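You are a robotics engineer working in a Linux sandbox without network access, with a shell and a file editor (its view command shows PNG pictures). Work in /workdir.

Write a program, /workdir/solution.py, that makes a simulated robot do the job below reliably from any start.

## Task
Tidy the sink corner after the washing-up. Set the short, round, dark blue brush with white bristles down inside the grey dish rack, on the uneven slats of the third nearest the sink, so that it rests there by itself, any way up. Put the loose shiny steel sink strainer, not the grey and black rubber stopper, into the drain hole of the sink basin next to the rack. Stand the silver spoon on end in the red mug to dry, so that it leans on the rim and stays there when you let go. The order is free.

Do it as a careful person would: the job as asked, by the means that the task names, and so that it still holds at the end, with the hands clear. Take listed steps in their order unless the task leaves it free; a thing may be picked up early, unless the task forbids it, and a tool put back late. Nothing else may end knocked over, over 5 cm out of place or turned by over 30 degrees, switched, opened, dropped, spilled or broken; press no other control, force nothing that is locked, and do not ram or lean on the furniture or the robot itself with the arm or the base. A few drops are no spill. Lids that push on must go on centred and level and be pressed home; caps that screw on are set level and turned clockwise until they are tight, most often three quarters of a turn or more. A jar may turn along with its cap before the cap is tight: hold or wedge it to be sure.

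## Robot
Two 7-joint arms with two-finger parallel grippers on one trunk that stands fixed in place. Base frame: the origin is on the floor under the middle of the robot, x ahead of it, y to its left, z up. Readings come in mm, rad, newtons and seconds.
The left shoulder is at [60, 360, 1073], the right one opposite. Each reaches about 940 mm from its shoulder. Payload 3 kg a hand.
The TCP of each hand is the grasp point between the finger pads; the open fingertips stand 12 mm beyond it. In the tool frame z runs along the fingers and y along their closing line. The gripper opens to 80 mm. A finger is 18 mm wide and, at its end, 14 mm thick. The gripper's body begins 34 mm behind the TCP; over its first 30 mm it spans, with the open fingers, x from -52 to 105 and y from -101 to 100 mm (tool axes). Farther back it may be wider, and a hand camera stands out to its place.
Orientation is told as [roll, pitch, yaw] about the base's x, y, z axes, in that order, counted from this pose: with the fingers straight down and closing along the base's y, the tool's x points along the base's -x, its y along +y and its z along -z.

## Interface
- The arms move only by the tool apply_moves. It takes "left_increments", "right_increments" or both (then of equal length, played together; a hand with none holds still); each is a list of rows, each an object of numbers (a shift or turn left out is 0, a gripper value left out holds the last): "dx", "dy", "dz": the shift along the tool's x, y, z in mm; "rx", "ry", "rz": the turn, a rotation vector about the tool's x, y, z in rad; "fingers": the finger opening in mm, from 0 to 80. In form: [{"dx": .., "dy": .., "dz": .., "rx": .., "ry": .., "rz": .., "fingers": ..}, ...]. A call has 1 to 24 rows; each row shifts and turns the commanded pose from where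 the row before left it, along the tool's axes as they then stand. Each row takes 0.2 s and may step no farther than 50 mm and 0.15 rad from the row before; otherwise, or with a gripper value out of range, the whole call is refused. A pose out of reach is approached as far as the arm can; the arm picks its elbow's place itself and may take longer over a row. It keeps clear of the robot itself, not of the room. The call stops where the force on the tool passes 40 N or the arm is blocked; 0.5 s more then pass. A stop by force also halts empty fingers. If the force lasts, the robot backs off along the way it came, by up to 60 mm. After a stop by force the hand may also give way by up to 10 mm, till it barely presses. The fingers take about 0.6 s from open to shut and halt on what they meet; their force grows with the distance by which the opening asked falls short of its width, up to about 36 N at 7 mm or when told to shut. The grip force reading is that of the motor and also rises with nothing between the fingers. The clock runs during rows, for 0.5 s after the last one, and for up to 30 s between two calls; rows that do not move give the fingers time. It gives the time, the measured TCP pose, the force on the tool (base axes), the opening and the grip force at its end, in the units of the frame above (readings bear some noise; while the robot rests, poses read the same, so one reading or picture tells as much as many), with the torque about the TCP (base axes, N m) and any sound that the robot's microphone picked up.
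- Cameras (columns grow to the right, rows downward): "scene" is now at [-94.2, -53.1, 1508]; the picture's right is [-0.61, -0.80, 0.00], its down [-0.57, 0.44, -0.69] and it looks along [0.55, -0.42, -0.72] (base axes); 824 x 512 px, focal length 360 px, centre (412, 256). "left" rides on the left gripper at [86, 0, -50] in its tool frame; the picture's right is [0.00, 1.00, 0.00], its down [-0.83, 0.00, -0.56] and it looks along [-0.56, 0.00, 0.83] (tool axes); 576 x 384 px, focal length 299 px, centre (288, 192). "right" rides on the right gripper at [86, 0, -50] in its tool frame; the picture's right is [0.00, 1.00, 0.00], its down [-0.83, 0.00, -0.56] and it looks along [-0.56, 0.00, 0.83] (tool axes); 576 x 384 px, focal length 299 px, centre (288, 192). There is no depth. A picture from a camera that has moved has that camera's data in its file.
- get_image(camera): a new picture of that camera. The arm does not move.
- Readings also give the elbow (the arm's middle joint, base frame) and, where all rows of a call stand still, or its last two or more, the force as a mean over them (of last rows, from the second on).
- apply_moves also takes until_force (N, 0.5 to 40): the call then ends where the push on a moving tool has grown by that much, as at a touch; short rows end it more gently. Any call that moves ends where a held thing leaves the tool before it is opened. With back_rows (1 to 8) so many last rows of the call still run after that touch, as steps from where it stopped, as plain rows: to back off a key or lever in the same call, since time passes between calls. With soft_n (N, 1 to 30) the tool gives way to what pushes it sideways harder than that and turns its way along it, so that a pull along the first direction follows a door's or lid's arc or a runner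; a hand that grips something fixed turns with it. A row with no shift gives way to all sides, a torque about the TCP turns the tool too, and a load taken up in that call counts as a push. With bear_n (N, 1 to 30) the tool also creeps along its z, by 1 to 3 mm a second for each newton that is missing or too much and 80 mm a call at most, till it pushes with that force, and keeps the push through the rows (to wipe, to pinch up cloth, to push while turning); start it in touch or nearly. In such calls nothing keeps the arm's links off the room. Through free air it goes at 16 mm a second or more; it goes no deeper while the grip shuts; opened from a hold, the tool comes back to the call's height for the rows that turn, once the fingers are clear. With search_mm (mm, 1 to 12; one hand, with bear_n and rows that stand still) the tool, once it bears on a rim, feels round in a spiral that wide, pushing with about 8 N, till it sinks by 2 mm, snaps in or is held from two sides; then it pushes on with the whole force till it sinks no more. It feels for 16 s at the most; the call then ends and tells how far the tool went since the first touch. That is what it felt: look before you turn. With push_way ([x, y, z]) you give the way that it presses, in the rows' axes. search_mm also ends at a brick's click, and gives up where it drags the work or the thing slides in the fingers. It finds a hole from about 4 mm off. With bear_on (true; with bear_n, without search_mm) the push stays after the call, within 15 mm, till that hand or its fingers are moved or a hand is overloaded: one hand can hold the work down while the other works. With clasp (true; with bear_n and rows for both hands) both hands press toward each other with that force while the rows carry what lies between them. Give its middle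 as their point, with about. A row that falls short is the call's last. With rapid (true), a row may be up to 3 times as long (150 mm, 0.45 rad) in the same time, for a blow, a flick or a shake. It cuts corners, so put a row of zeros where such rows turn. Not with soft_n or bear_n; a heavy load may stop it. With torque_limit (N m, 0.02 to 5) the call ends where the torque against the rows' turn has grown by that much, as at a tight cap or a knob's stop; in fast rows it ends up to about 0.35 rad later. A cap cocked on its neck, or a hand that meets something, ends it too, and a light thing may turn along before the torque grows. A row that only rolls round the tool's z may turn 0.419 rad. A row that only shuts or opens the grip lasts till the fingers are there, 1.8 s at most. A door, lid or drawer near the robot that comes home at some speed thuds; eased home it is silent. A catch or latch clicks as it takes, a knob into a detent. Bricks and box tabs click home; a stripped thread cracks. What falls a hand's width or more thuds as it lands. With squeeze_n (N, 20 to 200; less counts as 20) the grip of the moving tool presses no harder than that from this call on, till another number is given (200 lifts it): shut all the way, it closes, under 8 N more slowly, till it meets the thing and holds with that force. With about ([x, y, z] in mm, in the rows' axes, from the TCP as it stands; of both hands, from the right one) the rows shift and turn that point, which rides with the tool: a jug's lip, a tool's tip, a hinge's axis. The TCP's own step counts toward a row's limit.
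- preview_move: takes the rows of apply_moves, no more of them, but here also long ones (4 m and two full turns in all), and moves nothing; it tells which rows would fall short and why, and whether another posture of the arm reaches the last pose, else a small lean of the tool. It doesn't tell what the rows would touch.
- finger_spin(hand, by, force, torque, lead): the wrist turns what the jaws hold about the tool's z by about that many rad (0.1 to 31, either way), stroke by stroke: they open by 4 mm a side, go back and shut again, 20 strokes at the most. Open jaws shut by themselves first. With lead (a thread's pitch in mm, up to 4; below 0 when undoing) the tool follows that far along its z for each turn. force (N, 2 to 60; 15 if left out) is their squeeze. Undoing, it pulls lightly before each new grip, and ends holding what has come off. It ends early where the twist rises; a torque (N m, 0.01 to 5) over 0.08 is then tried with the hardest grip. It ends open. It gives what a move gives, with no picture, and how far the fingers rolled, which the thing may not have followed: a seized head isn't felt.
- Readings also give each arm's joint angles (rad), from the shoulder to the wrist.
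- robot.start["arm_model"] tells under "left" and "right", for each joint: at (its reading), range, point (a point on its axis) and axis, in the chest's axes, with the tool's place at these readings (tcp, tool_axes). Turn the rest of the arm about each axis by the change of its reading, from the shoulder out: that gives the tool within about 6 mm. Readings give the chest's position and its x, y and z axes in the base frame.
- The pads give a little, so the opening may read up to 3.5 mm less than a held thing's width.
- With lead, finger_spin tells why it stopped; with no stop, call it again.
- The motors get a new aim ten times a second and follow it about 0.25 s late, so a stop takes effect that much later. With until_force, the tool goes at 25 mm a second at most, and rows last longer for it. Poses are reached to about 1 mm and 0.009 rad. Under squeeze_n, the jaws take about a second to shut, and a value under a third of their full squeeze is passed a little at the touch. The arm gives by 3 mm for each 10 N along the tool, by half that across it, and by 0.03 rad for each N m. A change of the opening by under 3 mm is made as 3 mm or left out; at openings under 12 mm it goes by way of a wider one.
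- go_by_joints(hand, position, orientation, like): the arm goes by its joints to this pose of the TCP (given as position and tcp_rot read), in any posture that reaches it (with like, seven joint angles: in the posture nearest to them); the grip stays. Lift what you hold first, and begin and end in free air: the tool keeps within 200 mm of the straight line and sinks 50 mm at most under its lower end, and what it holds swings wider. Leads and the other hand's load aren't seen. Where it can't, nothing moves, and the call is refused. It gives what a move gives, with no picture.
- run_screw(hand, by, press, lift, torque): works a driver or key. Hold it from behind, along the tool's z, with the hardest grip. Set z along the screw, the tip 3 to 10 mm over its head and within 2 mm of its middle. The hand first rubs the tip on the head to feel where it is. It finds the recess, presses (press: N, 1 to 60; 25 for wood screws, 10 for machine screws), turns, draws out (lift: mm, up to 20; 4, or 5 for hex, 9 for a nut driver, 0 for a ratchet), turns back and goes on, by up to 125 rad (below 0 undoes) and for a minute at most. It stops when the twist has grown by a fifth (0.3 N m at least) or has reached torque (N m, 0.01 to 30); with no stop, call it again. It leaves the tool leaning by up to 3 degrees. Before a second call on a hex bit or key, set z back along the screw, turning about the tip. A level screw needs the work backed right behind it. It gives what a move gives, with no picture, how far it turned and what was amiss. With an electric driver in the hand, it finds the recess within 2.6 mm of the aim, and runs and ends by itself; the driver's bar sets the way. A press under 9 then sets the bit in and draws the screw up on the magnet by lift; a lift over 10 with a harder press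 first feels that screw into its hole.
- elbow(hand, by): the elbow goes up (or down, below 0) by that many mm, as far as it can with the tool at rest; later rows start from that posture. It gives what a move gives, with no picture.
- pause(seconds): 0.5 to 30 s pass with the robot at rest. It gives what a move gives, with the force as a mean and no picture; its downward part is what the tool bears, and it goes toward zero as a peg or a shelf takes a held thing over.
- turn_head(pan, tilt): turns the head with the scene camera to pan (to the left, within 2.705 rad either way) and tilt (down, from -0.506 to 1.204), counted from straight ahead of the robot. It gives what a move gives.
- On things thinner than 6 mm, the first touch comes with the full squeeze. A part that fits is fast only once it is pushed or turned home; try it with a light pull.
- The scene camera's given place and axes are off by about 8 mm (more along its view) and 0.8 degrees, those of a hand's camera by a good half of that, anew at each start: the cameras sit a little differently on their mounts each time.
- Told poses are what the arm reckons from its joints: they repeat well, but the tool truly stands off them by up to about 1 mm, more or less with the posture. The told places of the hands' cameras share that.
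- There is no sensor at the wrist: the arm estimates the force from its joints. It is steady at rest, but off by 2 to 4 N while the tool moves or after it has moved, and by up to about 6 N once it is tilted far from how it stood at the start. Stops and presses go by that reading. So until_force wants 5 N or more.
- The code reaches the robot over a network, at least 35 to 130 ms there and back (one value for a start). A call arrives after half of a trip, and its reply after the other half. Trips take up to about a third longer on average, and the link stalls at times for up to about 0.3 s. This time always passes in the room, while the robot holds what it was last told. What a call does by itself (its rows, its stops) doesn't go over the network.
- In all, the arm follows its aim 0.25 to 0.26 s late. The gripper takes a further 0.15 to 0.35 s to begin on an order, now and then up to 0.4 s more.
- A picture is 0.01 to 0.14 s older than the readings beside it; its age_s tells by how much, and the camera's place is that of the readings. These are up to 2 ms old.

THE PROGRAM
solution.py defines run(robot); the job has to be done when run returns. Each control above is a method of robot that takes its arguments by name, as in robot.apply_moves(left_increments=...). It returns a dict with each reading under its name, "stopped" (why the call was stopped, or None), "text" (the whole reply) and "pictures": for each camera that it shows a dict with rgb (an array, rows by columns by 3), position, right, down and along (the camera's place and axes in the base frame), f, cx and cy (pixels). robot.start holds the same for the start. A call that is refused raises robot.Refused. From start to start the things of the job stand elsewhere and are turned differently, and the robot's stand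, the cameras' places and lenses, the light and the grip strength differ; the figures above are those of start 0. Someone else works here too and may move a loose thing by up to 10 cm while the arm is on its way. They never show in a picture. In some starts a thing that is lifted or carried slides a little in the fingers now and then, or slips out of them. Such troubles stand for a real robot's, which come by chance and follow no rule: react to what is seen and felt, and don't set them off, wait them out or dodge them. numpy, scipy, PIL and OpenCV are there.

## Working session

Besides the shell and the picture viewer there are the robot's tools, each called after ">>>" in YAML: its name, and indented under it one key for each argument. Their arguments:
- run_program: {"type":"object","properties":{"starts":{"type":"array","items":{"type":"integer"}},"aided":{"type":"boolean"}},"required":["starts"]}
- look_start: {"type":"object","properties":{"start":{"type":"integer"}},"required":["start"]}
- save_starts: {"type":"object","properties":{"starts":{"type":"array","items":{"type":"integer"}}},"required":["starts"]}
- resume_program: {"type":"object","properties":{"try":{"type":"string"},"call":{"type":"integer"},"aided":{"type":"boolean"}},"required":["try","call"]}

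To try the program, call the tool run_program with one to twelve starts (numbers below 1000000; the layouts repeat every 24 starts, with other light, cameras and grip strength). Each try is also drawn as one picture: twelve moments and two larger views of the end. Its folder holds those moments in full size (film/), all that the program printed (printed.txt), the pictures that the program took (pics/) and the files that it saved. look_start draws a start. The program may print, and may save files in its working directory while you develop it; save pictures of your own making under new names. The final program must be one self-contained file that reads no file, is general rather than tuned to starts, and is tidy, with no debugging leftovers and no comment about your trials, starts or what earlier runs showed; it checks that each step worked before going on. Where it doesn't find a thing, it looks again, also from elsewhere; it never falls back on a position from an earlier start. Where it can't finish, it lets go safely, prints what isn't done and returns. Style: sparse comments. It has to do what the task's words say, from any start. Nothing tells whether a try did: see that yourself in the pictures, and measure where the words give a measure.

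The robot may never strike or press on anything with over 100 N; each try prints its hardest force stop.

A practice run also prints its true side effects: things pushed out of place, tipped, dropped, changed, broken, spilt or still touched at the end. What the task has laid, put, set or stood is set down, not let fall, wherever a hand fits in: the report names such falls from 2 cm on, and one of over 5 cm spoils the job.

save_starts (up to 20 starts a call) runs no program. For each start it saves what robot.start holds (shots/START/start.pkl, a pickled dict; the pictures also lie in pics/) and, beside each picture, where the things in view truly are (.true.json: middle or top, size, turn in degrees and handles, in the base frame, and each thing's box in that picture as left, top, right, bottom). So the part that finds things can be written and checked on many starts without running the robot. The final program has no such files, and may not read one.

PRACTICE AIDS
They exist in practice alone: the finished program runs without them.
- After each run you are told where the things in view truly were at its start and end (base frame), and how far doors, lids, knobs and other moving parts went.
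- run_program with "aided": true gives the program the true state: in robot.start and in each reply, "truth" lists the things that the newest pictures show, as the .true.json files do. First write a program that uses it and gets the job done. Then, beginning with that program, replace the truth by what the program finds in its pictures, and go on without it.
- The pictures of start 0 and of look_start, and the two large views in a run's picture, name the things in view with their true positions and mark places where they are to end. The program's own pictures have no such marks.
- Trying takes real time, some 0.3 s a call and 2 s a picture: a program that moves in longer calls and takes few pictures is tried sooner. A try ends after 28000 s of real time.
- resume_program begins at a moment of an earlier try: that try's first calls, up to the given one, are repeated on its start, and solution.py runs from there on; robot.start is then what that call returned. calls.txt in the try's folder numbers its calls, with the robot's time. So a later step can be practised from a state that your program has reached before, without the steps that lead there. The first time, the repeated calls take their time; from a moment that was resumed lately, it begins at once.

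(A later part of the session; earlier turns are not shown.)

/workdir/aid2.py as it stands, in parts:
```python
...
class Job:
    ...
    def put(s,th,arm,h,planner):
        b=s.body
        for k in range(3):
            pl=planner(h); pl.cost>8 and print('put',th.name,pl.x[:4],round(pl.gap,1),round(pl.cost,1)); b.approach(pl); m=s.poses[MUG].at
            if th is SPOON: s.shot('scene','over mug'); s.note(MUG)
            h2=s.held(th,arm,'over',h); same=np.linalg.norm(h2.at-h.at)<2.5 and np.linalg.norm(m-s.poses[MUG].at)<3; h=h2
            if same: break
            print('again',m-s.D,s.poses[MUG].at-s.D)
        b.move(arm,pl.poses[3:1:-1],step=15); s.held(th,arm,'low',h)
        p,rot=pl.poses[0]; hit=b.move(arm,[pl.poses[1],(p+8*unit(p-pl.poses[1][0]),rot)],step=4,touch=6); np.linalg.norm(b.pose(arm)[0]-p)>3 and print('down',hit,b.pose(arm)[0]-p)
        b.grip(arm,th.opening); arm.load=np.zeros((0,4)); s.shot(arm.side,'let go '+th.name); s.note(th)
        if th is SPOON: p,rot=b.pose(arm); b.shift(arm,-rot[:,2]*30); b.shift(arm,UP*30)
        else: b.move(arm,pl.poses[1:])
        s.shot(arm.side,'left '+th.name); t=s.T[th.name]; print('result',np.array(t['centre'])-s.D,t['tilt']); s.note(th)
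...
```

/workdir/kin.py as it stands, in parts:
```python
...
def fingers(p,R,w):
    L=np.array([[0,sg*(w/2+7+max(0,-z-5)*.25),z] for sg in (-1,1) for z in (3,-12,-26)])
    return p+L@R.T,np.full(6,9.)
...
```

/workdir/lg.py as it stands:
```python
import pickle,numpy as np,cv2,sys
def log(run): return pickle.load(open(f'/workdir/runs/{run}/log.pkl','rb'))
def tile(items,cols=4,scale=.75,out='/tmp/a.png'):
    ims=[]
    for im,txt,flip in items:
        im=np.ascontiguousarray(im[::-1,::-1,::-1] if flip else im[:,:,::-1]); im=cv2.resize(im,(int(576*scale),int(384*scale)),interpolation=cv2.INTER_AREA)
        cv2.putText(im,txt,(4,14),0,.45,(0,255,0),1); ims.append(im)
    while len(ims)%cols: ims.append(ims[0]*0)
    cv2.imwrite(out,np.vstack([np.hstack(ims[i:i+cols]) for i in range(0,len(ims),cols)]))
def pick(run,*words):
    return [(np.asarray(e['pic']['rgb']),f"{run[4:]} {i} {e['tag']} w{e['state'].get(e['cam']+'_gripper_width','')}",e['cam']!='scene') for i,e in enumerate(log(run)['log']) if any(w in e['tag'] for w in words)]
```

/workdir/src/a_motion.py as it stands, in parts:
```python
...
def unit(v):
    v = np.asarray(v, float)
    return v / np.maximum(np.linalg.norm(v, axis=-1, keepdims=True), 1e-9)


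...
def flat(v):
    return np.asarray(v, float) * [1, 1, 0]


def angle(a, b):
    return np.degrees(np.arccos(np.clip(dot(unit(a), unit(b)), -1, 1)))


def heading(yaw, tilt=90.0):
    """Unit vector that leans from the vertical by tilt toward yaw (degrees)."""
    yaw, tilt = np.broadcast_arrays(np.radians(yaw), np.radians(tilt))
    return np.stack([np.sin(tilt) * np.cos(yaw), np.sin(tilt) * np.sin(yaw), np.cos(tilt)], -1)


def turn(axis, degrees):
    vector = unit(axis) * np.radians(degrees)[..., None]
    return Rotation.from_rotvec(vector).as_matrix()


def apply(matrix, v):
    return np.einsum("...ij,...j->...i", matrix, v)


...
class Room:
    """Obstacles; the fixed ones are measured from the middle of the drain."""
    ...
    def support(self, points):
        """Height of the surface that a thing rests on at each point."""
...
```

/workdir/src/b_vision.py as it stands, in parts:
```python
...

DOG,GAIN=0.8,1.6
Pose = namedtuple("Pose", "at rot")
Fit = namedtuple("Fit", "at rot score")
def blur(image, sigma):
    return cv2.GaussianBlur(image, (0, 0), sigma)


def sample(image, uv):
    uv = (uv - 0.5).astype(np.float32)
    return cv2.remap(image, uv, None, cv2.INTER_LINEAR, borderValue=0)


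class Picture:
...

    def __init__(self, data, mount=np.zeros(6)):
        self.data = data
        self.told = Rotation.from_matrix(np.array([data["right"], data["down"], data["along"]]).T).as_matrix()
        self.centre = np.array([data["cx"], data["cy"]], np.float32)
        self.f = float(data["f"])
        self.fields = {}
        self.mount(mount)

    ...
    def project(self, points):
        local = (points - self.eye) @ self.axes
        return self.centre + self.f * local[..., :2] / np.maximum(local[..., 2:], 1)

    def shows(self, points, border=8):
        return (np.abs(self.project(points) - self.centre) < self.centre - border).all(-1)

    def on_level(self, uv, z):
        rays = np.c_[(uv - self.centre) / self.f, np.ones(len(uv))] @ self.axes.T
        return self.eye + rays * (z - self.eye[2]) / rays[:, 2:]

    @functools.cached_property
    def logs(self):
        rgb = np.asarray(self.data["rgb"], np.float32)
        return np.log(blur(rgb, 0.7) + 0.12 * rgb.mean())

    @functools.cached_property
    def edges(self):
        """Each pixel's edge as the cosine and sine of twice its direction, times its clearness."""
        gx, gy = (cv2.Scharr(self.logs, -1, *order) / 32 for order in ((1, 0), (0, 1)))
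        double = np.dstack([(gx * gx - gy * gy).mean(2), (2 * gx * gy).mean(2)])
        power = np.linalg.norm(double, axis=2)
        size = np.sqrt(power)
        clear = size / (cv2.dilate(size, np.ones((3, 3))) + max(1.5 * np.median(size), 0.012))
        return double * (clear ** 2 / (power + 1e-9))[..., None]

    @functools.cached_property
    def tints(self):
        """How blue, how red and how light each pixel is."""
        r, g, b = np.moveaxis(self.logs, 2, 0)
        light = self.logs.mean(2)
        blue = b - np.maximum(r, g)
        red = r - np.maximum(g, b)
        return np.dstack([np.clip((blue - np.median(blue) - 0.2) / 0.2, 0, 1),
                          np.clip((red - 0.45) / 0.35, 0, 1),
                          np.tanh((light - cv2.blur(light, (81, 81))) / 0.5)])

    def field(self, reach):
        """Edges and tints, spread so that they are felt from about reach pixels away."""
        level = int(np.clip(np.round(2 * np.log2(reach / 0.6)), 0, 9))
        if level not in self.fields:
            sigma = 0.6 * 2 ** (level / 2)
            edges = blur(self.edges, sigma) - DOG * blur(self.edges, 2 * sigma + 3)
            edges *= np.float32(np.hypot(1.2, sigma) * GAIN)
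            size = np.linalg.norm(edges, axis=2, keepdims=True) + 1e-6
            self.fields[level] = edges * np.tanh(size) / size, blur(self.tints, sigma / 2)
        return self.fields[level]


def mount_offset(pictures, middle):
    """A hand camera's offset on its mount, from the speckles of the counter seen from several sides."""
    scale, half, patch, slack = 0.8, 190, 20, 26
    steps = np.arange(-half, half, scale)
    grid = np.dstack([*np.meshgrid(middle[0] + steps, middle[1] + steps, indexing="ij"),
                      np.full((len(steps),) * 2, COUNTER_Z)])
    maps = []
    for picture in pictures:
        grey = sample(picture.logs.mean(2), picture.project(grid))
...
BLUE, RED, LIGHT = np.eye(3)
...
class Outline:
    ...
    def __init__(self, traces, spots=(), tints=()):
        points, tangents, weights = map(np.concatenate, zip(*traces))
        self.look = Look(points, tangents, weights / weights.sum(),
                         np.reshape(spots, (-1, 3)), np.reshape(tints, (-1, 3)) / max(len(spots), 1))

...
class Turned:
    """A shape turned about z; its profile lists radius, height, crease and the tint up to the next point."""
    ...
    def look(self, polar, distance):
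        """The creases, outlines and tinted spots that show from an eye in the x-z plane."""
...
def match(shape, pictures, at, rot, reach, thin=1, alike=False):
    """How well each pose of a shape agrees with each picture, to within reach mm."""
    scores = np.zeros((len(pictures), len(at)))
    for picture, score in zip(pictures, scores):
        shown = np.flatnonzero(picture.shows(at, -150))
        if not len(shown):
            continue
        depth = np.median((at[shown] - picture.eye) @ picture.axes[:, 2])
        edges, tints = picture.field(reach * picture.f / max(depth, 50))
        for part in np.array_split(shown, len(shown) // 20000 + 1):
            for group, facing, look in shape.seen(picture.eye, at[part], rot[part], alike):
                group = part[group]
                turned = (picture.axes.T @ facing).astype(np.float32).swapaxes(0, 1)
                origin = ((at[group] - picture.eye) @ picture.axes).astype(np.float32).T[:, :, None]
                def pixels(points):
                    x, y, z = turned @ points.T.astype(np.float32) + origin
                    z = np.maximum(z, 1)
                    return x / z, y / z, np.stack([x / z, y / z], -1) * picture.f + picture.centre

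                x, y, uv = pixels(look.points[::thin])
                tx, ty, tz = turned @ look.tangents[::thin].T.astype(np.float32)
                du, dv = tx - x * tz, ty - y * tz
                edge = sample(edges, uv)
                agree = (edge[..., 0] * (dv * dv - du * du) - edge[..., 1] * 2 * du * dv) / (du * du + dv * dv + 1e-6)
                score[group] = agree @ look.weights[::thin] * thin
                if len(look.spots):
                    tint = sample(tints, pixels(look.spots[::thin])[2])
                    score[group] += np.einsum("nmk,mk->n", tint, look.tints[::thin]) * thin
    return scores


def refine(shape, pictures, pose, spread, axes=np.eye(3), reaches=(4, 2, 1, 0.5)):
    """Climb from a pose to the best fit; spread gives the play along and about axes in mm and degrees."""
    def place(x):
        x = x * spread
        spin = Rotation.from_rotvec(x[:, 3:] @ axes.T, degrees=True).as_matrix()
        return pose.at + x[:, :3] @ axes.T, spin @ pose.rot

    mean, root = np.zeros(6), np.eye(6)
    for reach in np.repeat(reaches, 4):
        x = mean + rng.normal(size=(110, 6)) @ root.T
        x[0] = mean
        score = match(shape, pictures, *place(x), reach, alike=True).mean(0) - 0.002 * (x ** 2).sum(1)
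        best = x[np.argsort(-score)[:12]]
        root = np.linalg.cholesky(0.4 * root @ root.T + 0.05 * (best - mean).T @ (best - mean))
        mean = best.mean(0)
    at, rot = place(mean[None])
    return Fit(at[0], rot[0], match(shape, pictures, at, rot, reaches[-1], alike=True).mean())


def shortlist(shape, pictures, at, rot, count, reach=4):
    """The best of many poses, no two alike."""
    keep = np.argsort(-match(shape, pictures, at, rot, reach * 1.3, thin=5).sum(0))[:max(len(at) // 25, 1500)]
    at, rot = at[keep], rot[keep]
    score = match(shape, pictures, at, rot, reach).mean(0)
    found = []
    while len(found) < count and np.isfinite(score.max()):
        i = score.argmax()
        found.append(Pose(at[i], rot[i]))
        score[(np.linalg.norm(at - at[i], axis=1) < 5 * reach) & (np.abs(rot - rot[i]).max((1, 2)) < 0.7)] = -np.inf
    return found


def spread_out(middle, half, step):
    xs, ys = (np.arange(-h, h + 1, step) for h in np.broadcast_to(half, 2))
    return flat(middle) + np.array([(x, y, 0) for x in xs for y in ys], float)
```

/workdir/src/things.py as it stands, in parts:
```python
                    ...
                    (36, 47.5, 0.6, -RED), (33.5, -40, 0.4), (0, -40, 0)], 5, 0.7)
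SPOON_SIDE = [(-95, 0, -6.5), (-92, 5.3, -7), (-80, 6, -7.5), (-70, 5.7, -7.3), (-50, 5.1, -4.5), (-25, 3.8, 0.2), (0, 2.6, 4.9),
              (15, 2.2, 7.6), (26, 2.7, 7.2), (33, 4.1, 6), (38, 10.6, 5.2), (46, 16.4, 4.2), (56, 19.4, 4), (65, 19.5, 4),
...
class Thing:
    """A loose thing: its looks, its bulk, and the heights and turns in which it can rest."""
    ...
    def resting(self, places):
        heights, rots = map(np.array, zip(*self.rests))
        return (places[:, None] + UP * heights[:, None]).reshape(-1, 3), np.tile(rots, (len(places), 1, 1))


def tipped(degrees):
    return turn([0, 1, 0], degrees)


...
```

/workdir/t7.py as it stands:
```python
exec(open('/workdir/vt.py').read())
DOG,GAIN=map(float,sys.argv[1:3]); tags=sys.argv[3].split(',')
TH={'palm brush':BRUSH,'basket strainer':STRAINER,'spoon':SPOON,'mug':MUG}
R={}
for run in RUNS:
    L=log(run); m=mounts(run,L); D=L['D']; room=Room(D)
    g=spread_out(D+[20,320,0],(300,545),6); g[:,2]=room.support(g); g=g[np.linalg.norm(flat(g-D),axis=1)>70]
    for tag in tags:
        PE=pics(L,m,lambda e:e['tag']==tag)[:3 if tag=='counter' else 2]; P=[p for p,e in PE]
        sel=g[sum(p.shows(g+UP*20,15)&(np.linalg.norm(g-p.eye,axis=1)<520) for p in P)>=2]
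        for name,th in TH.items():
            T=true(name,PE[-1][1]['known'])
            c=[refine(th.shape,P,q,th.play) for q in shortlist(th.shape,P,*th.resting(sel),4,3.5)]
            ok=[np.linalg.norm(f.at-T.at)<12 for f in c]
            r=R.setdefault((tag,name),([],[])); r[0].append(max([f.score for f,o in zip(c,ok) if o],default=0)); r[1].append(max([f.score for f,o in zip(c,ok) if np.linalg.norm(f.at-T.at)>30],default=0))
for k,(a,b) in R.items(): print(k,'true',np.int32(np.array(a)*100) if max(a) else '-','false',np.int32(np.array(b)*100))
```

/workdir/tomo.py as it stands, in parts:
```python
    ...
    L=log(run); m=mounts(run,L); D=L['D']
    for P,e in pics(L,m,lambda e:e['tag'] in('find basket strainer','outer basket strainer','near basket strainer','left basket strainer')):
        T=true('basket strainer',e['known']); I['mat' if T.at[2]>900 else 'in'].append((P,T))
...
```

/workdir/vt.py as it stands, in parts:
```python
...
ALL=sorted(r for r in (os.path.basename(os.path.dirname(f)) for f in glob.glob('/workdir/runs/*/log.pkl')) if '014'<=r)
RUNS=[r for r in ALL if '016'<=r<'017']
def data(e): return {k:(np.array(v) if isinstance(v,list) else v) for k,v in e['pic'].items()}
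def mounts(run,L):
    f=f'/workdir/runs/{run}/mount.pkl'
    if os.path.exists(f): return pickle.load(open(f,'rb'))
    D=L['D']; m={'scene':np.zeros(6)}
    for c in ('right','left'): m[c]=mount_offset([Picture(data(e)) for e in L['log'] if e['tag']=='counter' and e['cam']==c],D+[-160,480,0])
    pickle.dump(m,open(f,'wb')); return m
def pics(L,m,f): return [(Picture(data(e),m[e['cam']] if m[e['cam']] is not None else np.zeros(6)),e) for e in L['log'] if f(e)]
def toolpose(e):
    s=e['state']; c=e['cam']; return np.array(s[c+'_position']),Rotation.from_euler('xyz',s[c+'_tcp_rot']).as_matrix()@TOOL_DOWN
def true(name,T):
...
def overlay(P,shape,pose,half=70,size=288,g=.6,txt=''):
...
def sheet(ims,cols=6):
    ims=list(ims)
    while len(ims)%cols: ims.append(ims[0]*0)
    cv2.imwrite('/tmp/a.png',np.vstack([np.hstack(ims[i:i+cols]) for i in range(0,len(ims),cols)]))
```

View /tmp/a.png

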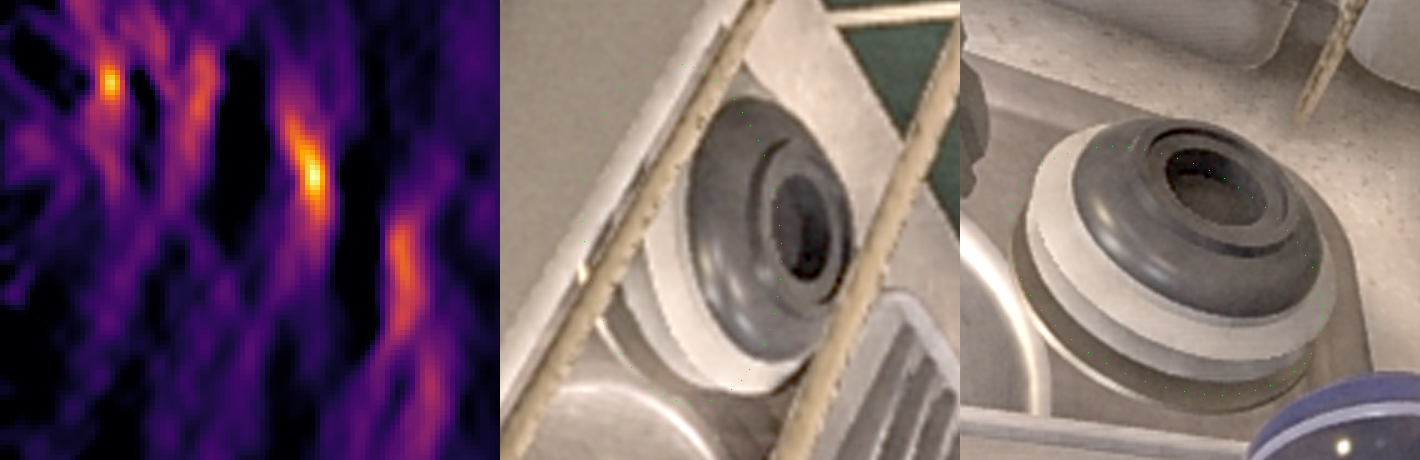

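```bash
cd /workdir && python - <<'E'
s=open('src/things.py').read()
s=s.replace("SPOON_SIDE =","""STOPPER_SHAPE = Turned([(0, -19, 0), (38, -19, 0), (38, -9, 0), (42, -7.5, 0.5), (42, -3, 1, LIGHT), (33, 6, 1, -LIGHT),
                        (29, 12, 0, -LIGHT), (22, 15, 0.5), (20, 17.5, 0.3, -LIGHT), (13, 16, 1), (13, 7, 0), (0, 7, 0)], 4, 0.5)
SPOON_SIDE =""")
s+='''STOPPER = Thing("stopper", STOPPER_SHAPE, [((0, 0, 0), UP, 45, 19)], [(16, tipped(0))], 0, (5, 5, 3, 3, 3, 0), 0.4)
'''
open('src/things.py','w').write(s)
s=open('src/b_vision.py').read()
s=s.replace('DOG,GAIN=0.8,1.6\n','').replace("DOG * blur","0.9 * blur").replace("* GAIN)","* 1.7)")
s=s.replace('''    def __init__(self, data, mount=np.zeros(6)):
        self.data = data
''','''    def __init__(self, data, mount=np.zeros(6), fingers=()):
        self.data, self.fingers = data, fingers
''')
s=s.replace('''    @functools.cached_property
    def logs(self):''','''    @functools.cached_property
    def free(self):
        """1 where the robot's own fingers are not in the way."""
        mask = np.ones(np.shape(self.data["rgb"])[:2], np.float32)
        for corners in self.fingers:
            cv2.fillConvexPoly(mask, cv2.convexHull(np.int32(self.project(corners))), 0)
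        return mask[..., None]

    @functools.cached_property
    def logs(self):''')
s=s.replace("return double * (clear ** 2 / (power + 1e-9))[..., None]","return double * (clear ** 2 / (power + 1e-9))[..., None] * self.free")
s=s.replace("np.tanh((light - cv2.blur(light, (81, 81))) / 0.5)])","np.tanh((light - cv2.blur(light, (81, 81))) / 0.5)]) * self.free")
s=s.replace('''def mount_offset(''','''def finger_corners(p, rot, width):
    """Corners of the convex pieces that cover the two fingers."""
    tip, bend, root = (11, 0, 16, 13.5), (11, 0, 21, -13), (15, 12, 42, -42)
    return [p + np.array([(sx * x, side * (width / 2 + y - 1), z) for x, *ys, z in piece for sx in (1, -1) for y in ys]) @ rot.T
            for piece in ((tip, bend), (bend, root)) for side in (1, -1)]


def mount_offset(''')
s=s.replace('''    """How well each pose of a shape agrees with each picture, to within reach mm."""
    scores = np.zeros((len(pictures), len(at)))
    for picture, score in zip(pictures, scores):
        shown = np.flatnonzero(picture.shows(at, -150))
''','''    """How well each pose of a shape agrees with the pictures, to within reach mm."""
    score, witnesses = np.zeros((2, len(at)))
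    for picture in pictures:
        witnesses += picture.shows(at.mean(0) if alike else at)
        shown = np.flatnonzero(picture.shows(at, -100))
''').replace("score[group] = agree","score[group] += agree").replace("    return scores\n","    return score / np.maximum(witnesses, min(len(pictures), 2))\n")
s=s.replace("alike=True).mean(0) -","alike=True) -").replace("reaches[-1], alike=True).mean())","reaches[-1], alike=True)[0])").replace("thin=5).sum(0))","thin=5))").replace("at, rot, reach).mean(0)","at, rot, reach)")
s=s.replace('''        score[(np.linalg.norm(at - at[i], axis=1) < 5 * reach) & (np.abs(rot - rot[i]).max((1, 2)) < 0.7)] = -np.inf
''','''        apart = np.linalg.norm(at - at[i], axis=1) / reach
        score[apart < 10] *= 0.85
        score[(apart < 3) & (np.abs(rot - rot[i]).max((1, 2)) < 0.5)] = -np.inf
''')
open('src/b_vision.py','w').write(s)
s=open('vt.py').read()
s=s.replace("else np.zeros(6)),e) for","else np.zeros(6),finger_corners(*toolpose(e),e['state'][e['cam']+'_gripper_width']) if e['cam']!='scene' else ()),e) for")
open('vt.py','w').write(s)
E
cat > t9.py <<'E'
exec(open('/workdir/vt.py').read())
ims=[]
for run in RUNS[:3]:
    L=log(run); m=mounts(run,L)
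    for tag in ('lifted palm brush','lifted basket strainer','over basket strainer','lifted spoon'):
        for P,e in pics(L,m,lambda e:e['tag']==tag)[-1:]:
            im=np.asarray(P.data['rgb'])[:,:,::-1].copy(); c,_=cv2.findContours((1-P.free).astype(np.uint8),0,1); cv2.drawContours(im,c,-1,(0,255,0),1); ims.append(cv2.resize(im,None,fx=.7,fy=.7,interpolation=cv2.INTER_AREA))
sheet(ims,4)
E
python t9.py; sed -i "s/^DOG,GAIN=.*/tags=sys.argv[1].split(',')/; s/'mug':MUG}/'mug':MUG,'disposer stopper':STOPPER}/; s/T=true(name,PE\[-1\]\[1\]\['known'\])/T=true(name,PE[-1][1]['known']) if th is not STOPPER else Pose(D+[233,173,930],0)/; s/resting(sel),4,3.5/resting(sel[np.linalg.norm(flat(sel-D-[233,173,0]),axis=1)>(50 if th is not STOPPER else -1)]),5,3.5/" t7.py;  export OMP_NUM_THREADS=1 OPENBLAS_NUM_THREADS=1; (python t7.py back,drain > /tmp/o1 & python t7.py counter > /tmp/o2; wait); cat /tmp/o1 /tmp/o2
```

```text
('back', 'palm brush') true [78 79 81 79 79 79 80 74] false [42 45 44 40 42 44 47 38]
('back', 'basket strainer') true [39 38  0 38 39 35 39 37] false [18 19 19 18 19 19 20 16]
('back', 'spoon') true - false [14 17 18 14 13 16 16 16]
('back', 'mug') true - false [ 9  9 14  9  8 10 10 13]
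('back', 'disposer stopper') true [61 59 62 59 62 56 70 74] false [35 29 32 32 29 29 32 18]
('drain', 'palm brush') true - false [16 16 16 16 15 17 16 14]
('drain', 'basket strainer') true - false [ 9  8  8 11  7  8  9 10]
('drain', 'spoon') true - false [ 9  9 11 13  8  8 11 10]
('drain', 'mug') true - false [5 4 5 4 3 4 5 4]
('drain', 'disposer stopper') true - false [ 8  8  9 10  7  8 11  8]
('counter', 'palm brush') true - false [22 33 36 23 24 22 35 27]
('counter', 'basket strainer') true - false [15 19 22 12 15 16 15 14]
('counter', 'spoon') true [37 42 39 27 37 44 12 45] false [18 17 29 17 18 15 16 20]
('counter', 'mug') true [47 45 48 35 46  0  0  0] false [ 2 13 27  8 10 15  7 12]
('counter', 'disposer stopper') true - false [12 15 19 12 21 13 12 13]
```

View /tmp/a.png

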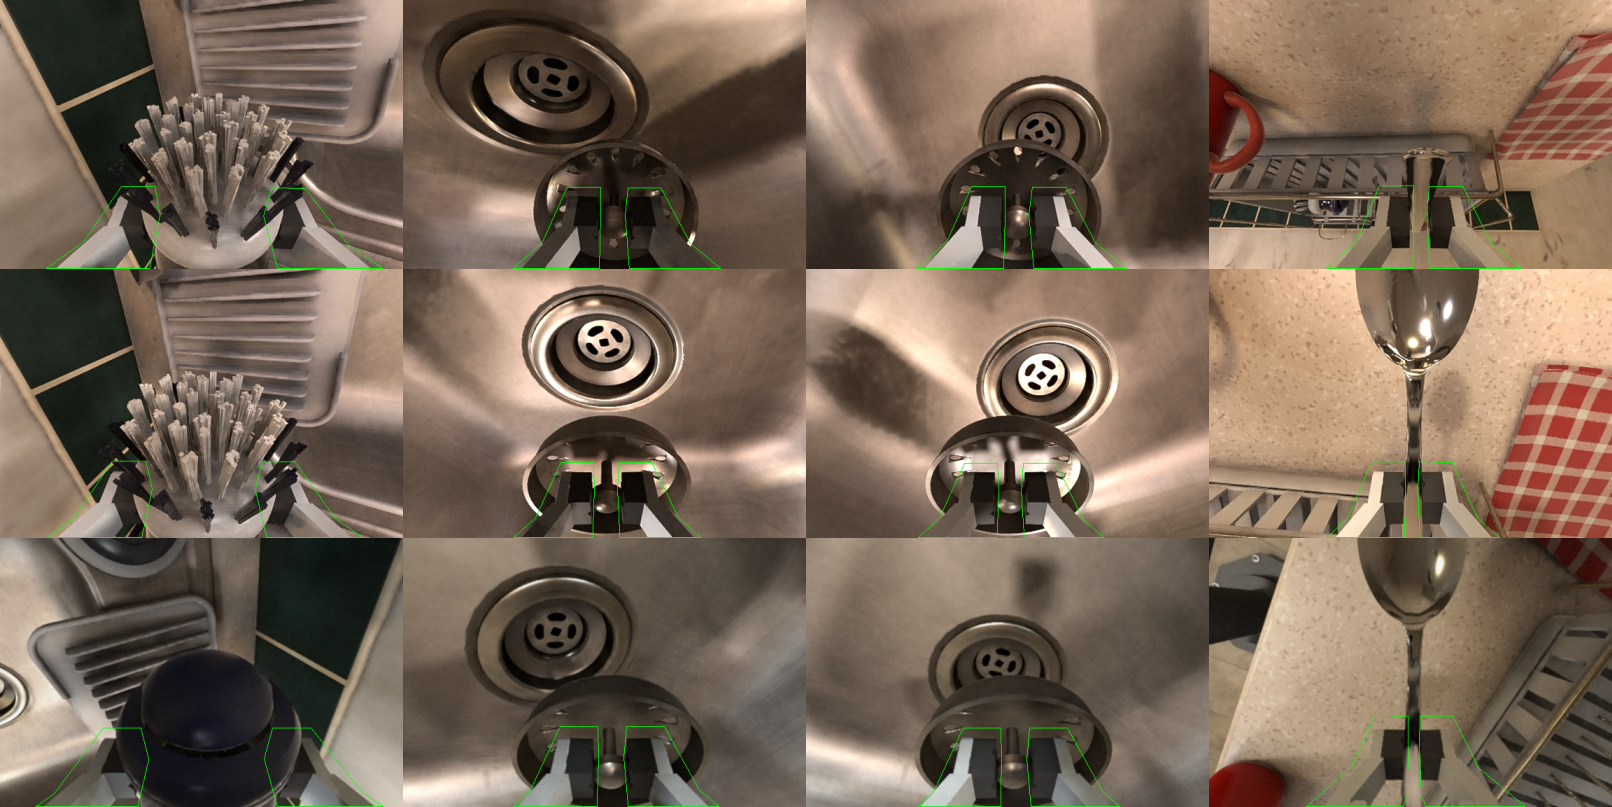

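```bash
cd /workdir && sed -i 's/tip, bend, root = (11, 0, 16, 13.5), (11, 0, 21, -13), (15, 12, 42, -42)/tip, bend, root = (10, 0.5, 16.5, 12.5), (11, 0.5, 21, -13), (15, 12, 42, -42)/' src/b_vision.py && cat > t10.py <<'E'
exec(open('/workdir/vt.py').read())
TH={'palm brush':BRUSH,'basket strainer':STRAINER,'spoon':SPOON,'mug':MUG}
R={}
def indrain(D):
    at=(spread_out(D,12,4)[:,None]+UP*np.arange(735,761,5)[:,None]).reshape(-1,3)
    rot=aim(UP,np.vstack([heading(np.arange(0,360,360/max(t*.36,1)),t) for t in (0.1,11,22,33,44)]))
    return np.repeat(at,len(rot),0),np.tile(rot,(len(at),1,1))
for run in RUNS:
    L=log(run); m=mounts(run,L); D=L['D']; room=Room(D)
    if sys.argv[1]=='scene':
        g=spread_out(D+[20,320,0],(330,545),7); g[:,2]=room.support(g); g=g[np.linalg.norm(flat(g-D),axis=1)>70]
        PE=pics(L,m,lambda e:e['tag']=='survey')[1:]; P=[p for p,e in PE]
        for name,th in TH.items():
            T=true(name,L['log'][20]['known'] if name!='palm brush' else PE[0][1]['known']); T=true(name,PE[0][1]['known'])
            c=[refine(th.shape,P,q,th.play,reaches=(5,3,2)) for q in shortlist(th.shape,P,*th.resting(g),5,4)]
            d=[np.linalg.norm(f.at-T.at) for f in c]
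            r=R.setdefault(name,([],[])); r[0].append(max([f.score for f,o in zip(c,d) if o<40],default=0)); r[1].append(max([f.score for f,o in zip(c,d) if o>50],default=0))
        PE=pics(L,m,lambda e:e['tag']=='over mug')[:1]; P=[p for p,e in PE]; T=true('mug',PE[0][1]['known'])
        c=[refine(MUG.shape,P,q,MUG.play,reaches=(5,3,2)) for q in shortlist(MUG.shape,P,*MUG.resting(spread_out(T.at,130,6)+UP*910),3,4)]; d=[np.linalg.norm(f.at-T.at) for f in c]
        r=R.setdefault('over',([],[])); r[0].append(max([f.score for f,o in zip(c,d) if o<40],default=0)); r[1].append(max([f.score for f,o in zip(c,d) if o>50],default=0))
    else:
        PE=pics(L,m,lambda e:e['tag']=='drain')+pics(L,m,lambda e:e['tag']=='find basket strainer')[2:]
        for k in range(0,len(PE),2):
            P=[p for p,e in PE[k:k+2]]; T=true('basket strainer',PE[k][1]['known']); t=time.time()
            f=max([refine(STRAINER_SHAPE,P,q,STRAINER.play*.6,reaches=(2,1,.5)) for q in shortlist(STRAINER_SHAPE,P,*indrain(D),6,2)],key=lambda f:f.score)
            print(run[9:],T.at[2],(f.at-T.at).round(1) if k else f.at-D,angle(f.rot[:,2],T.rot[:,2]).round(),round(f.score,2),end=' | ')
        print(round(time.time()-t,1))
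for k,(a,b) in R.items(): print(k,'true',np.int32(np.array(a)*100) if max(a) else '-','false',np.int32(np.array(b)*100))
E
export OMP_NUM_THREADS=1 OPENBLAS_NUM_THREADS=1; (python t10.py scene > /tmp/o1 & python t10.py drain > /tmp/o2; wait); cat /tmp/o1 /tmp/o2; python - <<'E'
from lg import log
L=log('016_start27')
print([e['known']['spoon'] for e in L['log'] if e['tag'] in('lifted spoon','low spoon')])
E
```

```text
palm brush true [77 78 79 76 76 83 73 80] false [77 83 78 74 49 82 48 50]
basket strainer true [ 0  0 46  0  0  0  0  0] false [50 42 48 47 43 39 40 44]
spoon true [ 0  0  0 46  0  0  0  0] false [46 39 45 41 46 44 47 44]
mug true [88 77 85 79 83 83 78 87] false [32 30 32 26 30 26 26 31]
over true [88 74 82 75 84 80 80 85] false [ 0  0  0  0 26 28  0  0]
24 951.0 [ 10.2   1.9 736. ] 28.0 0.2 | 24 755.0 [ 0.2 -0.2  0.7] 1.0 0.37 | 24 752.0 [-0.2 -1.3  0.2] 3.0 0.37 | 24 735.0 [ 0.1 -1.3  1. ] 1.0 0.41 | 0.4
27 951.0 [  9.8   2.7 731.2] 36.0 0.18 | 27 755.0 [0.1 0.1 0.1] 1.0 0.4 | 27 735.0 [0.5 0.2 0. ] 1.0 0.4 | 0.3
28 951.0 [  2.4   0.8 764.3] 51.0 0.26 | 28 755.0 [ 1.  -1.3  1.1] 1.0 0.35 | 28 735.0 [ 0.9 -0.6  0.3] 2.0 0.31 | 0.3
31 951.0 [  8.4   2.3 736.8] 25.0 0.2 | 31 756.0 [-0.5  0.4 -0.1] 2.0 0.42 | 31 735.0 [-0.1  0.1  0.4] 1.0 0.43 | 0.3
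32 951.0 [  9.    2.2 735.7] 28.0 0.17 | 32 755.0 [-1.   0.4  0.3] 1.0 0.39 | 32 735.0 [-0.5 -0.3 -0.4] 1.0 0.39 | 0.3
35 951.0 [ -0.4  -0.2 757.6] 44.0 0.19 | 35 755.0 [0.  0.7 0.2] 0.0 0.35 | 35 735.0 [0.2 0.2 0.7] 1.0 0.32 | 0.3
38 951.0 [  9.6   3.4 735.1] 29.0 0.2 | 38 755.0 [0.8 0.1 0.9] 2.0 0.42 | 38 735.0 [ 1.  -0.6  0.6] 1.0 0.4 | 0.3
47 951.0 [  8.2   3.5 736.4] 25.0 0.2 | 47 755.0 [-0.3  0.  -0.2] 1.0 0.42 | 47 735.0 [-0.4  0.1 -0.3] 0.0 0.42 | 0.3
[{'name': 'spoon', 'centre': [337.0, -28.0, 1028.0], 'size': [189.0, 39.0, 18.0], 'yaw': -174.0, 'tilt': 1, 'foot_top_z': [1019.0, 1038.0], 'handles': [[363.0, -25.0, 1028.0]]}, {'name': 'spoon', 'centre': [209.0, -238.0, 1061.0], 'size': [189.0, 39.0, 18.0], 'yaw': -33.0, 'tilt': 68, 'foot_top_z': [970.0, 1153.0], 'handles': [[201.0, -233.0, 1086.0]]}]
```

```bash
cd /workdir && cat > t11.py <<'E'
exec(open('/workdir/vt.py').read())
TH={'palm brush':BRUSH,'basket strainer':STRAINER,'spoon':SPOON}
for name,th in TH.items():
  for tag in ('outer','near'):
    a=[];b=[];d=[]
    for run in RUNS:
        L=log(run); m=mounts(run,L)
        for P,e in pics(L,m,lambda e:e['tag']==tag+' '+name):
            T=true(name,e['known']); f=refine(th.shape,[P],T,th.play*.3,reaches=(1.5,.8)); a.append(f.score); d.append(np.linalg.norm(f.at-T.at))
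            b.append(max(refine(th.shape,[P],Pose(T.at+heading(rng.uniform(0,360))*rng.uniform(15,80),T.rot),th.play*.3,reaches=(1.5,.8)).score for _ in range(4)))
    print(name,tag,np.int32(np.array(a)*100),'moved',np.int32(np.sort(b)[-4:]*100),'dist',np.sort(d)[-3:])
E
python t11.py
cat > t12.py <<'E'
exec(open('/workdir/vt.py').read())
name=sys.argv[1]; th={'basket strainer':STRAINER,'spoon':SPOON}[name]; ims=[]
def inhand(th,P,p,R,h):
    x=np.array(list(itertools.product(np.arange(-12,13,2.),np.arange(-12,13,2.),np.arange(-48,49,6.) if th is STRAINER else np.arange(-16,17,2.))))
    sw=turn([0,1,0],x[:,2]); at=apply(sw,h.at)+np.c_[x[:,0],0*x[:,0],x[:,1]]
    c=[refine(th.shape,[P],q,np.array([2,1,2,3,3,3]),R,reaches=(1.5,.8,.4)) for q in [Pose(p+R@h.at,R@h.rot)]+shortlist(th.shape,[P],p+at@R.T,R@sw@h.rot,3,1.5)]
    return max(c,key=lambda f:f.score),c[0]
for run in RUNS:
    L=log(run); m=mounts(run,L); out=''
    for P,e in pics(L,m,lambda e:e['tag'] in [t+' '+name for t in ('grip','lifted','over','low')]):
        p,R=toolpose(e); T=true(name,e['known'])
        if e['tag'][0]=='g': h=Pose(R.T@(T.at-p),R.T@T.rot); out+='\n  ' +('B' if h.rot[0,0]>0 else 'T')
        f,c=inhand(th,P,p,R,h)
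        ax,tr=(f.rot[:,2],T.rot[:,2]) if th is STRAINER else (f.rot[:,0],T.at-e['known']['spoon']['handles'][0])
        out+=f" {e['tag'][:2]} {np.int32((R.T@(f.at-T.at)).round()).tolist()} {angle(ax,tr):.0f}d {f.score:.2f}/{c.score:.2f} |"
        if e['tag'][:2]=='ov': ims.append(overlay(P,th.shape,f,80,txt=run[9:]))
    print(run[9:],out.strip())
sheet(ims[:15],5)
E
python t12.py spoon; cp /tmp/a.png /tmp/b.png;  python t12.py 'basket strainer'
```

```text
palm brush outer [73 71 79 75 72 72 73 71 73 76] moved [22 24 32 33] dist [3.5 4.2 4.4]
palm brush near [63 61 64 60 54 60 61 62 63 65] moved [19 27 40 56] dist [2.5 3.7 3.9]
basket strainer outer [32 40 31 34 42 38 38 33 41 31 40 39 37 43 43 44 31] moved [18 18 22 27] dist [3.2 3.5 4. ]
basket strainer near [39 32 25 38 35 33 35 27 36 33 36 33 33 37 40 40 35] moved [15 16 18 19] dist [3.4 3.6 4. ]
spoon outer [24 32 31 38 29 28 46 45 42 41] moved [11 16 17 20] dist [1.4 2.3 2.6]
spoon near [34 35 27 37 35 32 44 42 52 32] moved [11 11 13 14] dist [1.2 3.5 3.7]
24 T gr [-13, -1, 8] 3d 0.20/0.08 | li [7, -1, 19] 13d 0.21/0.16 | ov [-7, 2, 2] 3d 0.23/0.21 | lo [-1, 0, -1] 1d 0.19/0.19 |
27 B gr [-1, 0, 2] 2d 0.23/0.23 | li [-2, 1, 12] 12d 0.28/0.25 | ov [0, -1, 1] 3d 0.24/0.24 | lo [1, -2, 1] 4d 0.26/0.26 |
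28 B gr [-2, -1, 10] 11d 0.27/0.27 | li [-1, 0, 0] 2d 0.28/0.28 | ov [-1, 0, 1] 2d 0.19/0.19 | lo [6, -1, 9] 23d 0.25/0.24 |
31 B gr [6, 0, 8] 25d 0.31/0.22 | li [6, 0, 8] 26d 0.25/0.19 | ov [1, 0, 1] 3d 0.24/0.24 | lo [13, 0, 5] 29d 0.33/0.25 |
32 B gr [0, -2, 2] 2d 0.26/0.26 | li [0, -2, 2] 2d 0.27/0.27 | ov [7, -1, 13] 27d 0.27/0.26 | lo [13, -1, 5] 30d 0.29/0.23 |
35 B gr [0, 0, 1] 0d 0.24/0.24 |
  B gr [-4, 0, 10] 14d 0.23/0.22 | li [-1, 0, 3] 1d 0.24/0.24 | ov [-4, -1, 11] 11d 0.28/0.27 | lo [1, 0, 8] 17d 0.23/0.19 |
38 T gr [-3, 0, 2] 0d 0.21/0.18 | li [-2, 0, 2] 3d 0.23/0.23 | ov [0, 0, 1] 1d 0.21/0.21 | lo [-16, -1, 8] 3d 0.21/0.15 |
47 B gr [-9, 1, 8] 13d 0.21/0.20 | li [0, 2, 1] 1d 0.28/0.28 | ov [-11, 1, 17] 8d 0.20/0.19 | lo [-1, 0, 9] 13d 0.23/0.21 |
24 T gr [-1, -1, -2] 6d 0.25/0.22 | li [0, -1, -1] 5d 0.30/0.27 | ov [-3, -1, 2] 6d 0.32/0.28 | lo [0, -1, -1] 8d 0.35/0.34 |
  T gr [-1, -1, -1] 2d 0.25/0.25 | li [-2, -1, 0] 2d 0.28/0.28 | ov [-2, 0, 0] 2d 0.27/0.27 | lo [-1, 1, 0] 2d 0.28/0.27 |
  B gr [8, 0, 10] 40d 0.12/0.10 | li [0, 0, 0] 1d 0.28/0.28 | ov [0, -1, 0] 1d 0.31/0.31 | lo [1, 0, 0] 1d 0.30/0.30 |
27 T gr [-1, 1, 0] 0d 0.29/0.29 | li [0, 0, -3] 1d 0.32/0.27 | ov [-1, -1, 0] 2d 0.40/0.40 | lo [0, 0, 0] 3d 0.37/0.31 |
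  B gr [0, 0, 0] 1d 0.28/0.28 | li [-1, 1, 0] 1d 0.27/0.27 | ov [0, 0, 0] 2d 0.32/0.32 | lo [0, 0, 1] 1d 0.25/0.24 |
28 B gr [1, 0, -1] 2d 0.18/0.18 | li [1, 0, 0] 8d 0.17/0.17 | ov [2, -1, 0] 1d 0.26/0.26 | lo [1, 0, 0] 1d 0.21/0.21 |
  T gr [0, -1, -1] 1d 0.26/0.26 | li [-1, 0, -1] 2d 0.28/0.28 | ov [0, -1, -1] 1d 0.30/0.30 | lo [-1, -1, -1] 3d 0.25/0.25 |
31 T gr [1, 1, -2] 6d 0.28/0.28 | li [0, 0, -2] 3d 0.31/0.31 | ov [-2, 0, 1] 5d 0.33/0.31 | lo [-1, 1, -1] 2d 0.31/0.31 |
  T gr [1, 0, 0] 2d 0.26/0.25 | li [0, 0, 0] 2d 0.29/0.29 | ov [1, -1, 0] 1d 0.26/0.26 | lo [0, 0, 0] 2d 0.25/0.25 |
32 T gr [0, 0, -1] 3d 0.28/0.28 | li [0, 1, 0] 6d 0.27/0.23 | ov [0, 0, 0] 1d 0.33/0.33 | lo [0, 0, -1] 3d 0.32/0.32 |
  T gr [1, 0, -1] 2d 0.27/0.27 | li [1, 0, 0] 1d 0.30/0.30 | ov [-1, -1, 0] 2d 0.32/0.32 | lo [0, -1, 0] 2d 0.23/0.23 |
35 T gr [-2, 1, 0] 2d 0.25/0.25 | li [-2, 1, 1] 4d 0.26/0.26 | ov [0, 1, 0] 7d 0.34/0.34 | lo [-2, 0, 0] 2d 0.30/0.30 |
  B gr [-2, 1, 1] 1d 0.22/0.22 | li [-2, 0, 1] 1d 0.25/0.25 | ov [-3, 0, 1] 4d 0.24/0.24 | lo [-2, 0, 1] 1d 0.26/0.26 |
38 T gr [0, 0, -1] 4d 0.35/0.35 | li [-2, 1, 2] 4d 0.31/0.29 | ov [0, -1, -2] 3d 0.41/0.41 | lo [-1, -1, 0] 1d 0.40/0.40 |
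  T gr [-1, 0, -1] 2d 0.25/0.25 | li [-1, 1, -1] 0d 0.28/0.28 | ov [-1, 0, -1] 4d 0.29/0.29 | lo [-1, 1, -1] 3d 0.28/0.28 |
47 T gr [-1, 1, 0] 5d 0.29/0.29 | li [-1, 1, 0] 2d 0.31/0.31 | ov [-1, 1, -1] 4d 0.36/0.36 | lo [-1, 1, 1] 2d 0.35/0.29 |
  B gr [-1, 0, 0] 1d 0.21/0.21 | li [-1, -1, 0] 0d 0.24/0.24 | ov [-2, 0, 1] 3d 0.29/0.29 | lo [-1, -1, 0] 0d 0.28/0.28 |
```

```bash
cd /workdir && cat > t13.py <<'E'
exec(open('/workdir/vt.py').read())
for run in ALL:
    L=log(run); out=''; 
    for e in L['log']:
        w=e['tag'].split(' ',1)
        if w[0] in('grip','lifted','over','low') and w[1]!='mug':
            p,R=toolpose(e); T=true(w[1],e['known']); g=T.at+(23.5*T.rot[:,2] if 'str' in w[1] else 0); h=R.T@(g-p); ax=R.T@(T.rot[:,2] if 'spoon'!=w[1] else unit(T.at-e['known']['spoon']['handles'][0]))
            if w[0]=='grip': h0,a0=h,ax; out+=f" | {w[1][-5:]} z{h[2]:.0f}" if 'str' in w[1] else f" | {w[1][-5:]}"
            elif np.linalg.norm(h-h0)>2.2 or angle(ax,a0)>7: out+=f" {w[0][:3]}{np.int32((h-h0).round()[[0,2]]).tolist()}{angle(ax,a0):.0f}d"; h0,a0=h,ax
    print(run[9:],out)
E
python t13.py
```

```text
0  | brush | ainer z2 | ainer z2 | spoon
5  | brush | ainer z2 | ainer z2
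1  | brush lif[-1, 2]1d | ainer z2 lif[-5, 9]23d | spoon ove[2, 4]6d
14  | brush | ainer z6 lif[-7, 8]44d
2  | brush ove[2, 3]1d | ainer z1 | ainer z2 | spoon | spoon low[2, -4]15d
23  | brush | ainer z1 | ainer z2 | spoon lif[-1, 0]7d
3  | brush ove[0, 4]1d | ainer z2 | ainer z1 | spoon
5  | brush | ainer z2 | ainer z2 | spoon
6  | brush | ainer z1 | ainer z3 | spoon
9  | brush | ainer z1 | ainer z2 | spoon
24  | brush | ainer z2 | ainer z2 | ainer z2 | spoon
27  | brush | ainer z2 | ainer z2 | spoon
28  | brush | ainer z5 | ainer z1 | spoon
31  | brush | brush | ainer z3 | ainer z2 | spoon
32  | brush ove[-1, 12]2d | ainer z3 | ainer z2 | spoon
35  | brush lif[0, 3]0d ove[-2, 8]2d | brush | ainer z3 | ainer z2 | spoon | spoon lif[-2, 2]2d ove[0, 2]3d low[-3, -4]6d
38  | brush | ainer z5 | ainer z2 | spoon
47  | brush | ainer z2 | ainer z2 | spoon
```

```bash
cd /workdir && python - <<'E'
s=open('src/b_vision.py').read()
old=s[s.index("                score[group] += agree @"):s.index("    return score / np.maximum(witnesses")]
new='''                total = agree @ look.weights[::thin]
                if len(look.spots):
                    tint = sample(tints, pixels(look.spots[::thin])[2])
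                    total += np.einsum("nmk,mk->n", tint, look.tints[::thin])
                score[group] += total * thin
                in_view[group] += sample(picture.free, uv) @ look.weights[::thin] * thin
'''
s=s.replace(old,new).replace("    return score / np.maximum(witnesses, min(len(pictures), 2))\n","    return score / np.maximum(in_view, 0.35 if len(pictures) == 1 else 1.4)\n")
s=s.replace("score, witnesses = np.zeros","score, in_view = np.zeros").replace("        witnesses += picture.shows(at.mean(0) if alike else at)\n","")
open('src/b_vision.py','w').write(s)
E
cat > t12.py <<'E'
exec(open('/workdir/vt.py').read())
name=sys.argv[1]; th={'basket strainer':STRAINER,'spoon':SPOON}[name]; ims=[]
def inhand(th,P,p,R,h):
    x=np.array(list(itertools.product(np.arange(-9,10,1.5),np.arange(-9,10,1.5),np.arange(-48,49,6.) if th is STRAINER else np.arange(-30,31,1.5))))
    sw=turn([0,1,0],x[:,2]); at=p+(apply(sw,h.at)+np.c_[x[:,0],0*x[:,0],x[:,1]])@R.T; rot=R@sw@h.rot
    s=match(th.shape,[P],at,rot,1.2)-PEN*((x/[6,6,20])**2).sum(1); i=s.argmax()
    f=refine(th.shape,[P],Pose(at[i],rot[i]),np.array([1,1,1,2,1,2]),R,reaches=(1.2,.7))
    return f,x[i]
PEN=float(sys.argv[2])
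for run in RUNS:
    L=log(run); m=mounts(run,L); out=''
    for P,e in pics(L,m,lambda e:e['tag'] in [t+' '+name for t in ('grip','lifted','over','low')]):
        p,R=toolpose(e); T=true(name,e['known'])
        if e['tag'][0]=='g': h=Pose(R.T@(T.at-p),R.T@T.rot); out+='\n  ' +('B' if h.rot[0,0]>0 else 'T')
        f,x=inhand(th,P,p,R,h)
        ax,tr=(f.rot[:,2],T.rot[:,2]) if th is STRAINER else (f.rot[:,0],T.at-e['known']['spoon']['handles'][0])
        out+=f" {e['tag'][:2]} {np.int32((f.rot.T@(f.at-T.at)).round()).tolist()} {angle(ax,tr):.0f}d {f.score:.2f} s{x[2]:.0f}|"
        if e['tag'][:2]in('ov','li'): 
            ims.append(overlay(P,th.shape,f,60,txt=run[9:]))
    print(run[9:],out.strip())
sheet(ims[:18],6)
E
python t12.py spoon 0.03
```

```text
24 T gr [4, -1, 1] 8d 0.46 s6| li [2, 1, -2] 2d 0.24 s-2| ov [6, 1, 1] 3d 0.45 s0| lo [5, 0, 2] 1d 0.42 s0|
27 B gr [1, 0, 1] 1d 0.43 s3| li [1, -1, 2] 1d 0.64 s2| ov [0, 1, 0] 2d 0.49 s2| lo [1, 1, -1] 4d 0.50 s3|
28 B gr [5, 0, -4] 1d 0.45 s0| li [1, 0, -5] 3d 0.49 s-4| ov [-1, 0, -2] 2d 0.48 s-2| lo [5, 0, -3] 1d 0.47 s0|
31 B gr [6, 0, -6] 2d 0.46 s0| li [0, 0, -3] 4d 0.57 s3| ov [1, 0, -3] 3d 0.51 s2| lo [1, -1, -9] 5d 0.43 s-3|
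32 B gr [0, 0, 4] 3d 0.49 s-3| li [1, 0, 3] 5d 0.51 s-3| ov [1, 0, -1] 1d 0.56 s2| lo [0, 0, 0] 4d 0.52 s-3|
35 B gr [0, 0, 0] 3d 0.47 s4|
  B gr [0, 0, 0] 0d 0.48 s0| li [4, 0, -8] 4d 0.46 s-8| ov [1, 1, 0] 7d 0.51 s2| lo [3, 1, -1] 3d 0.45 s3|
38 T gr [1, 0, -3] 2d 0.40 s3| li [1, 0, -1] 8d 0.42 s6| ov [1, 1, 0] 6d 0.47 s6| lo [2, 0, 1] 1d 0.36 s0|
47 B gr [-3, 0, -4] 2d 0.41 s2| li [1, 0, -1] 2d 0.51 s3| ov [3, -1, 0] 11d 0.40 s9| lo [2, 0, -1] 12d 0.45 s12|
```

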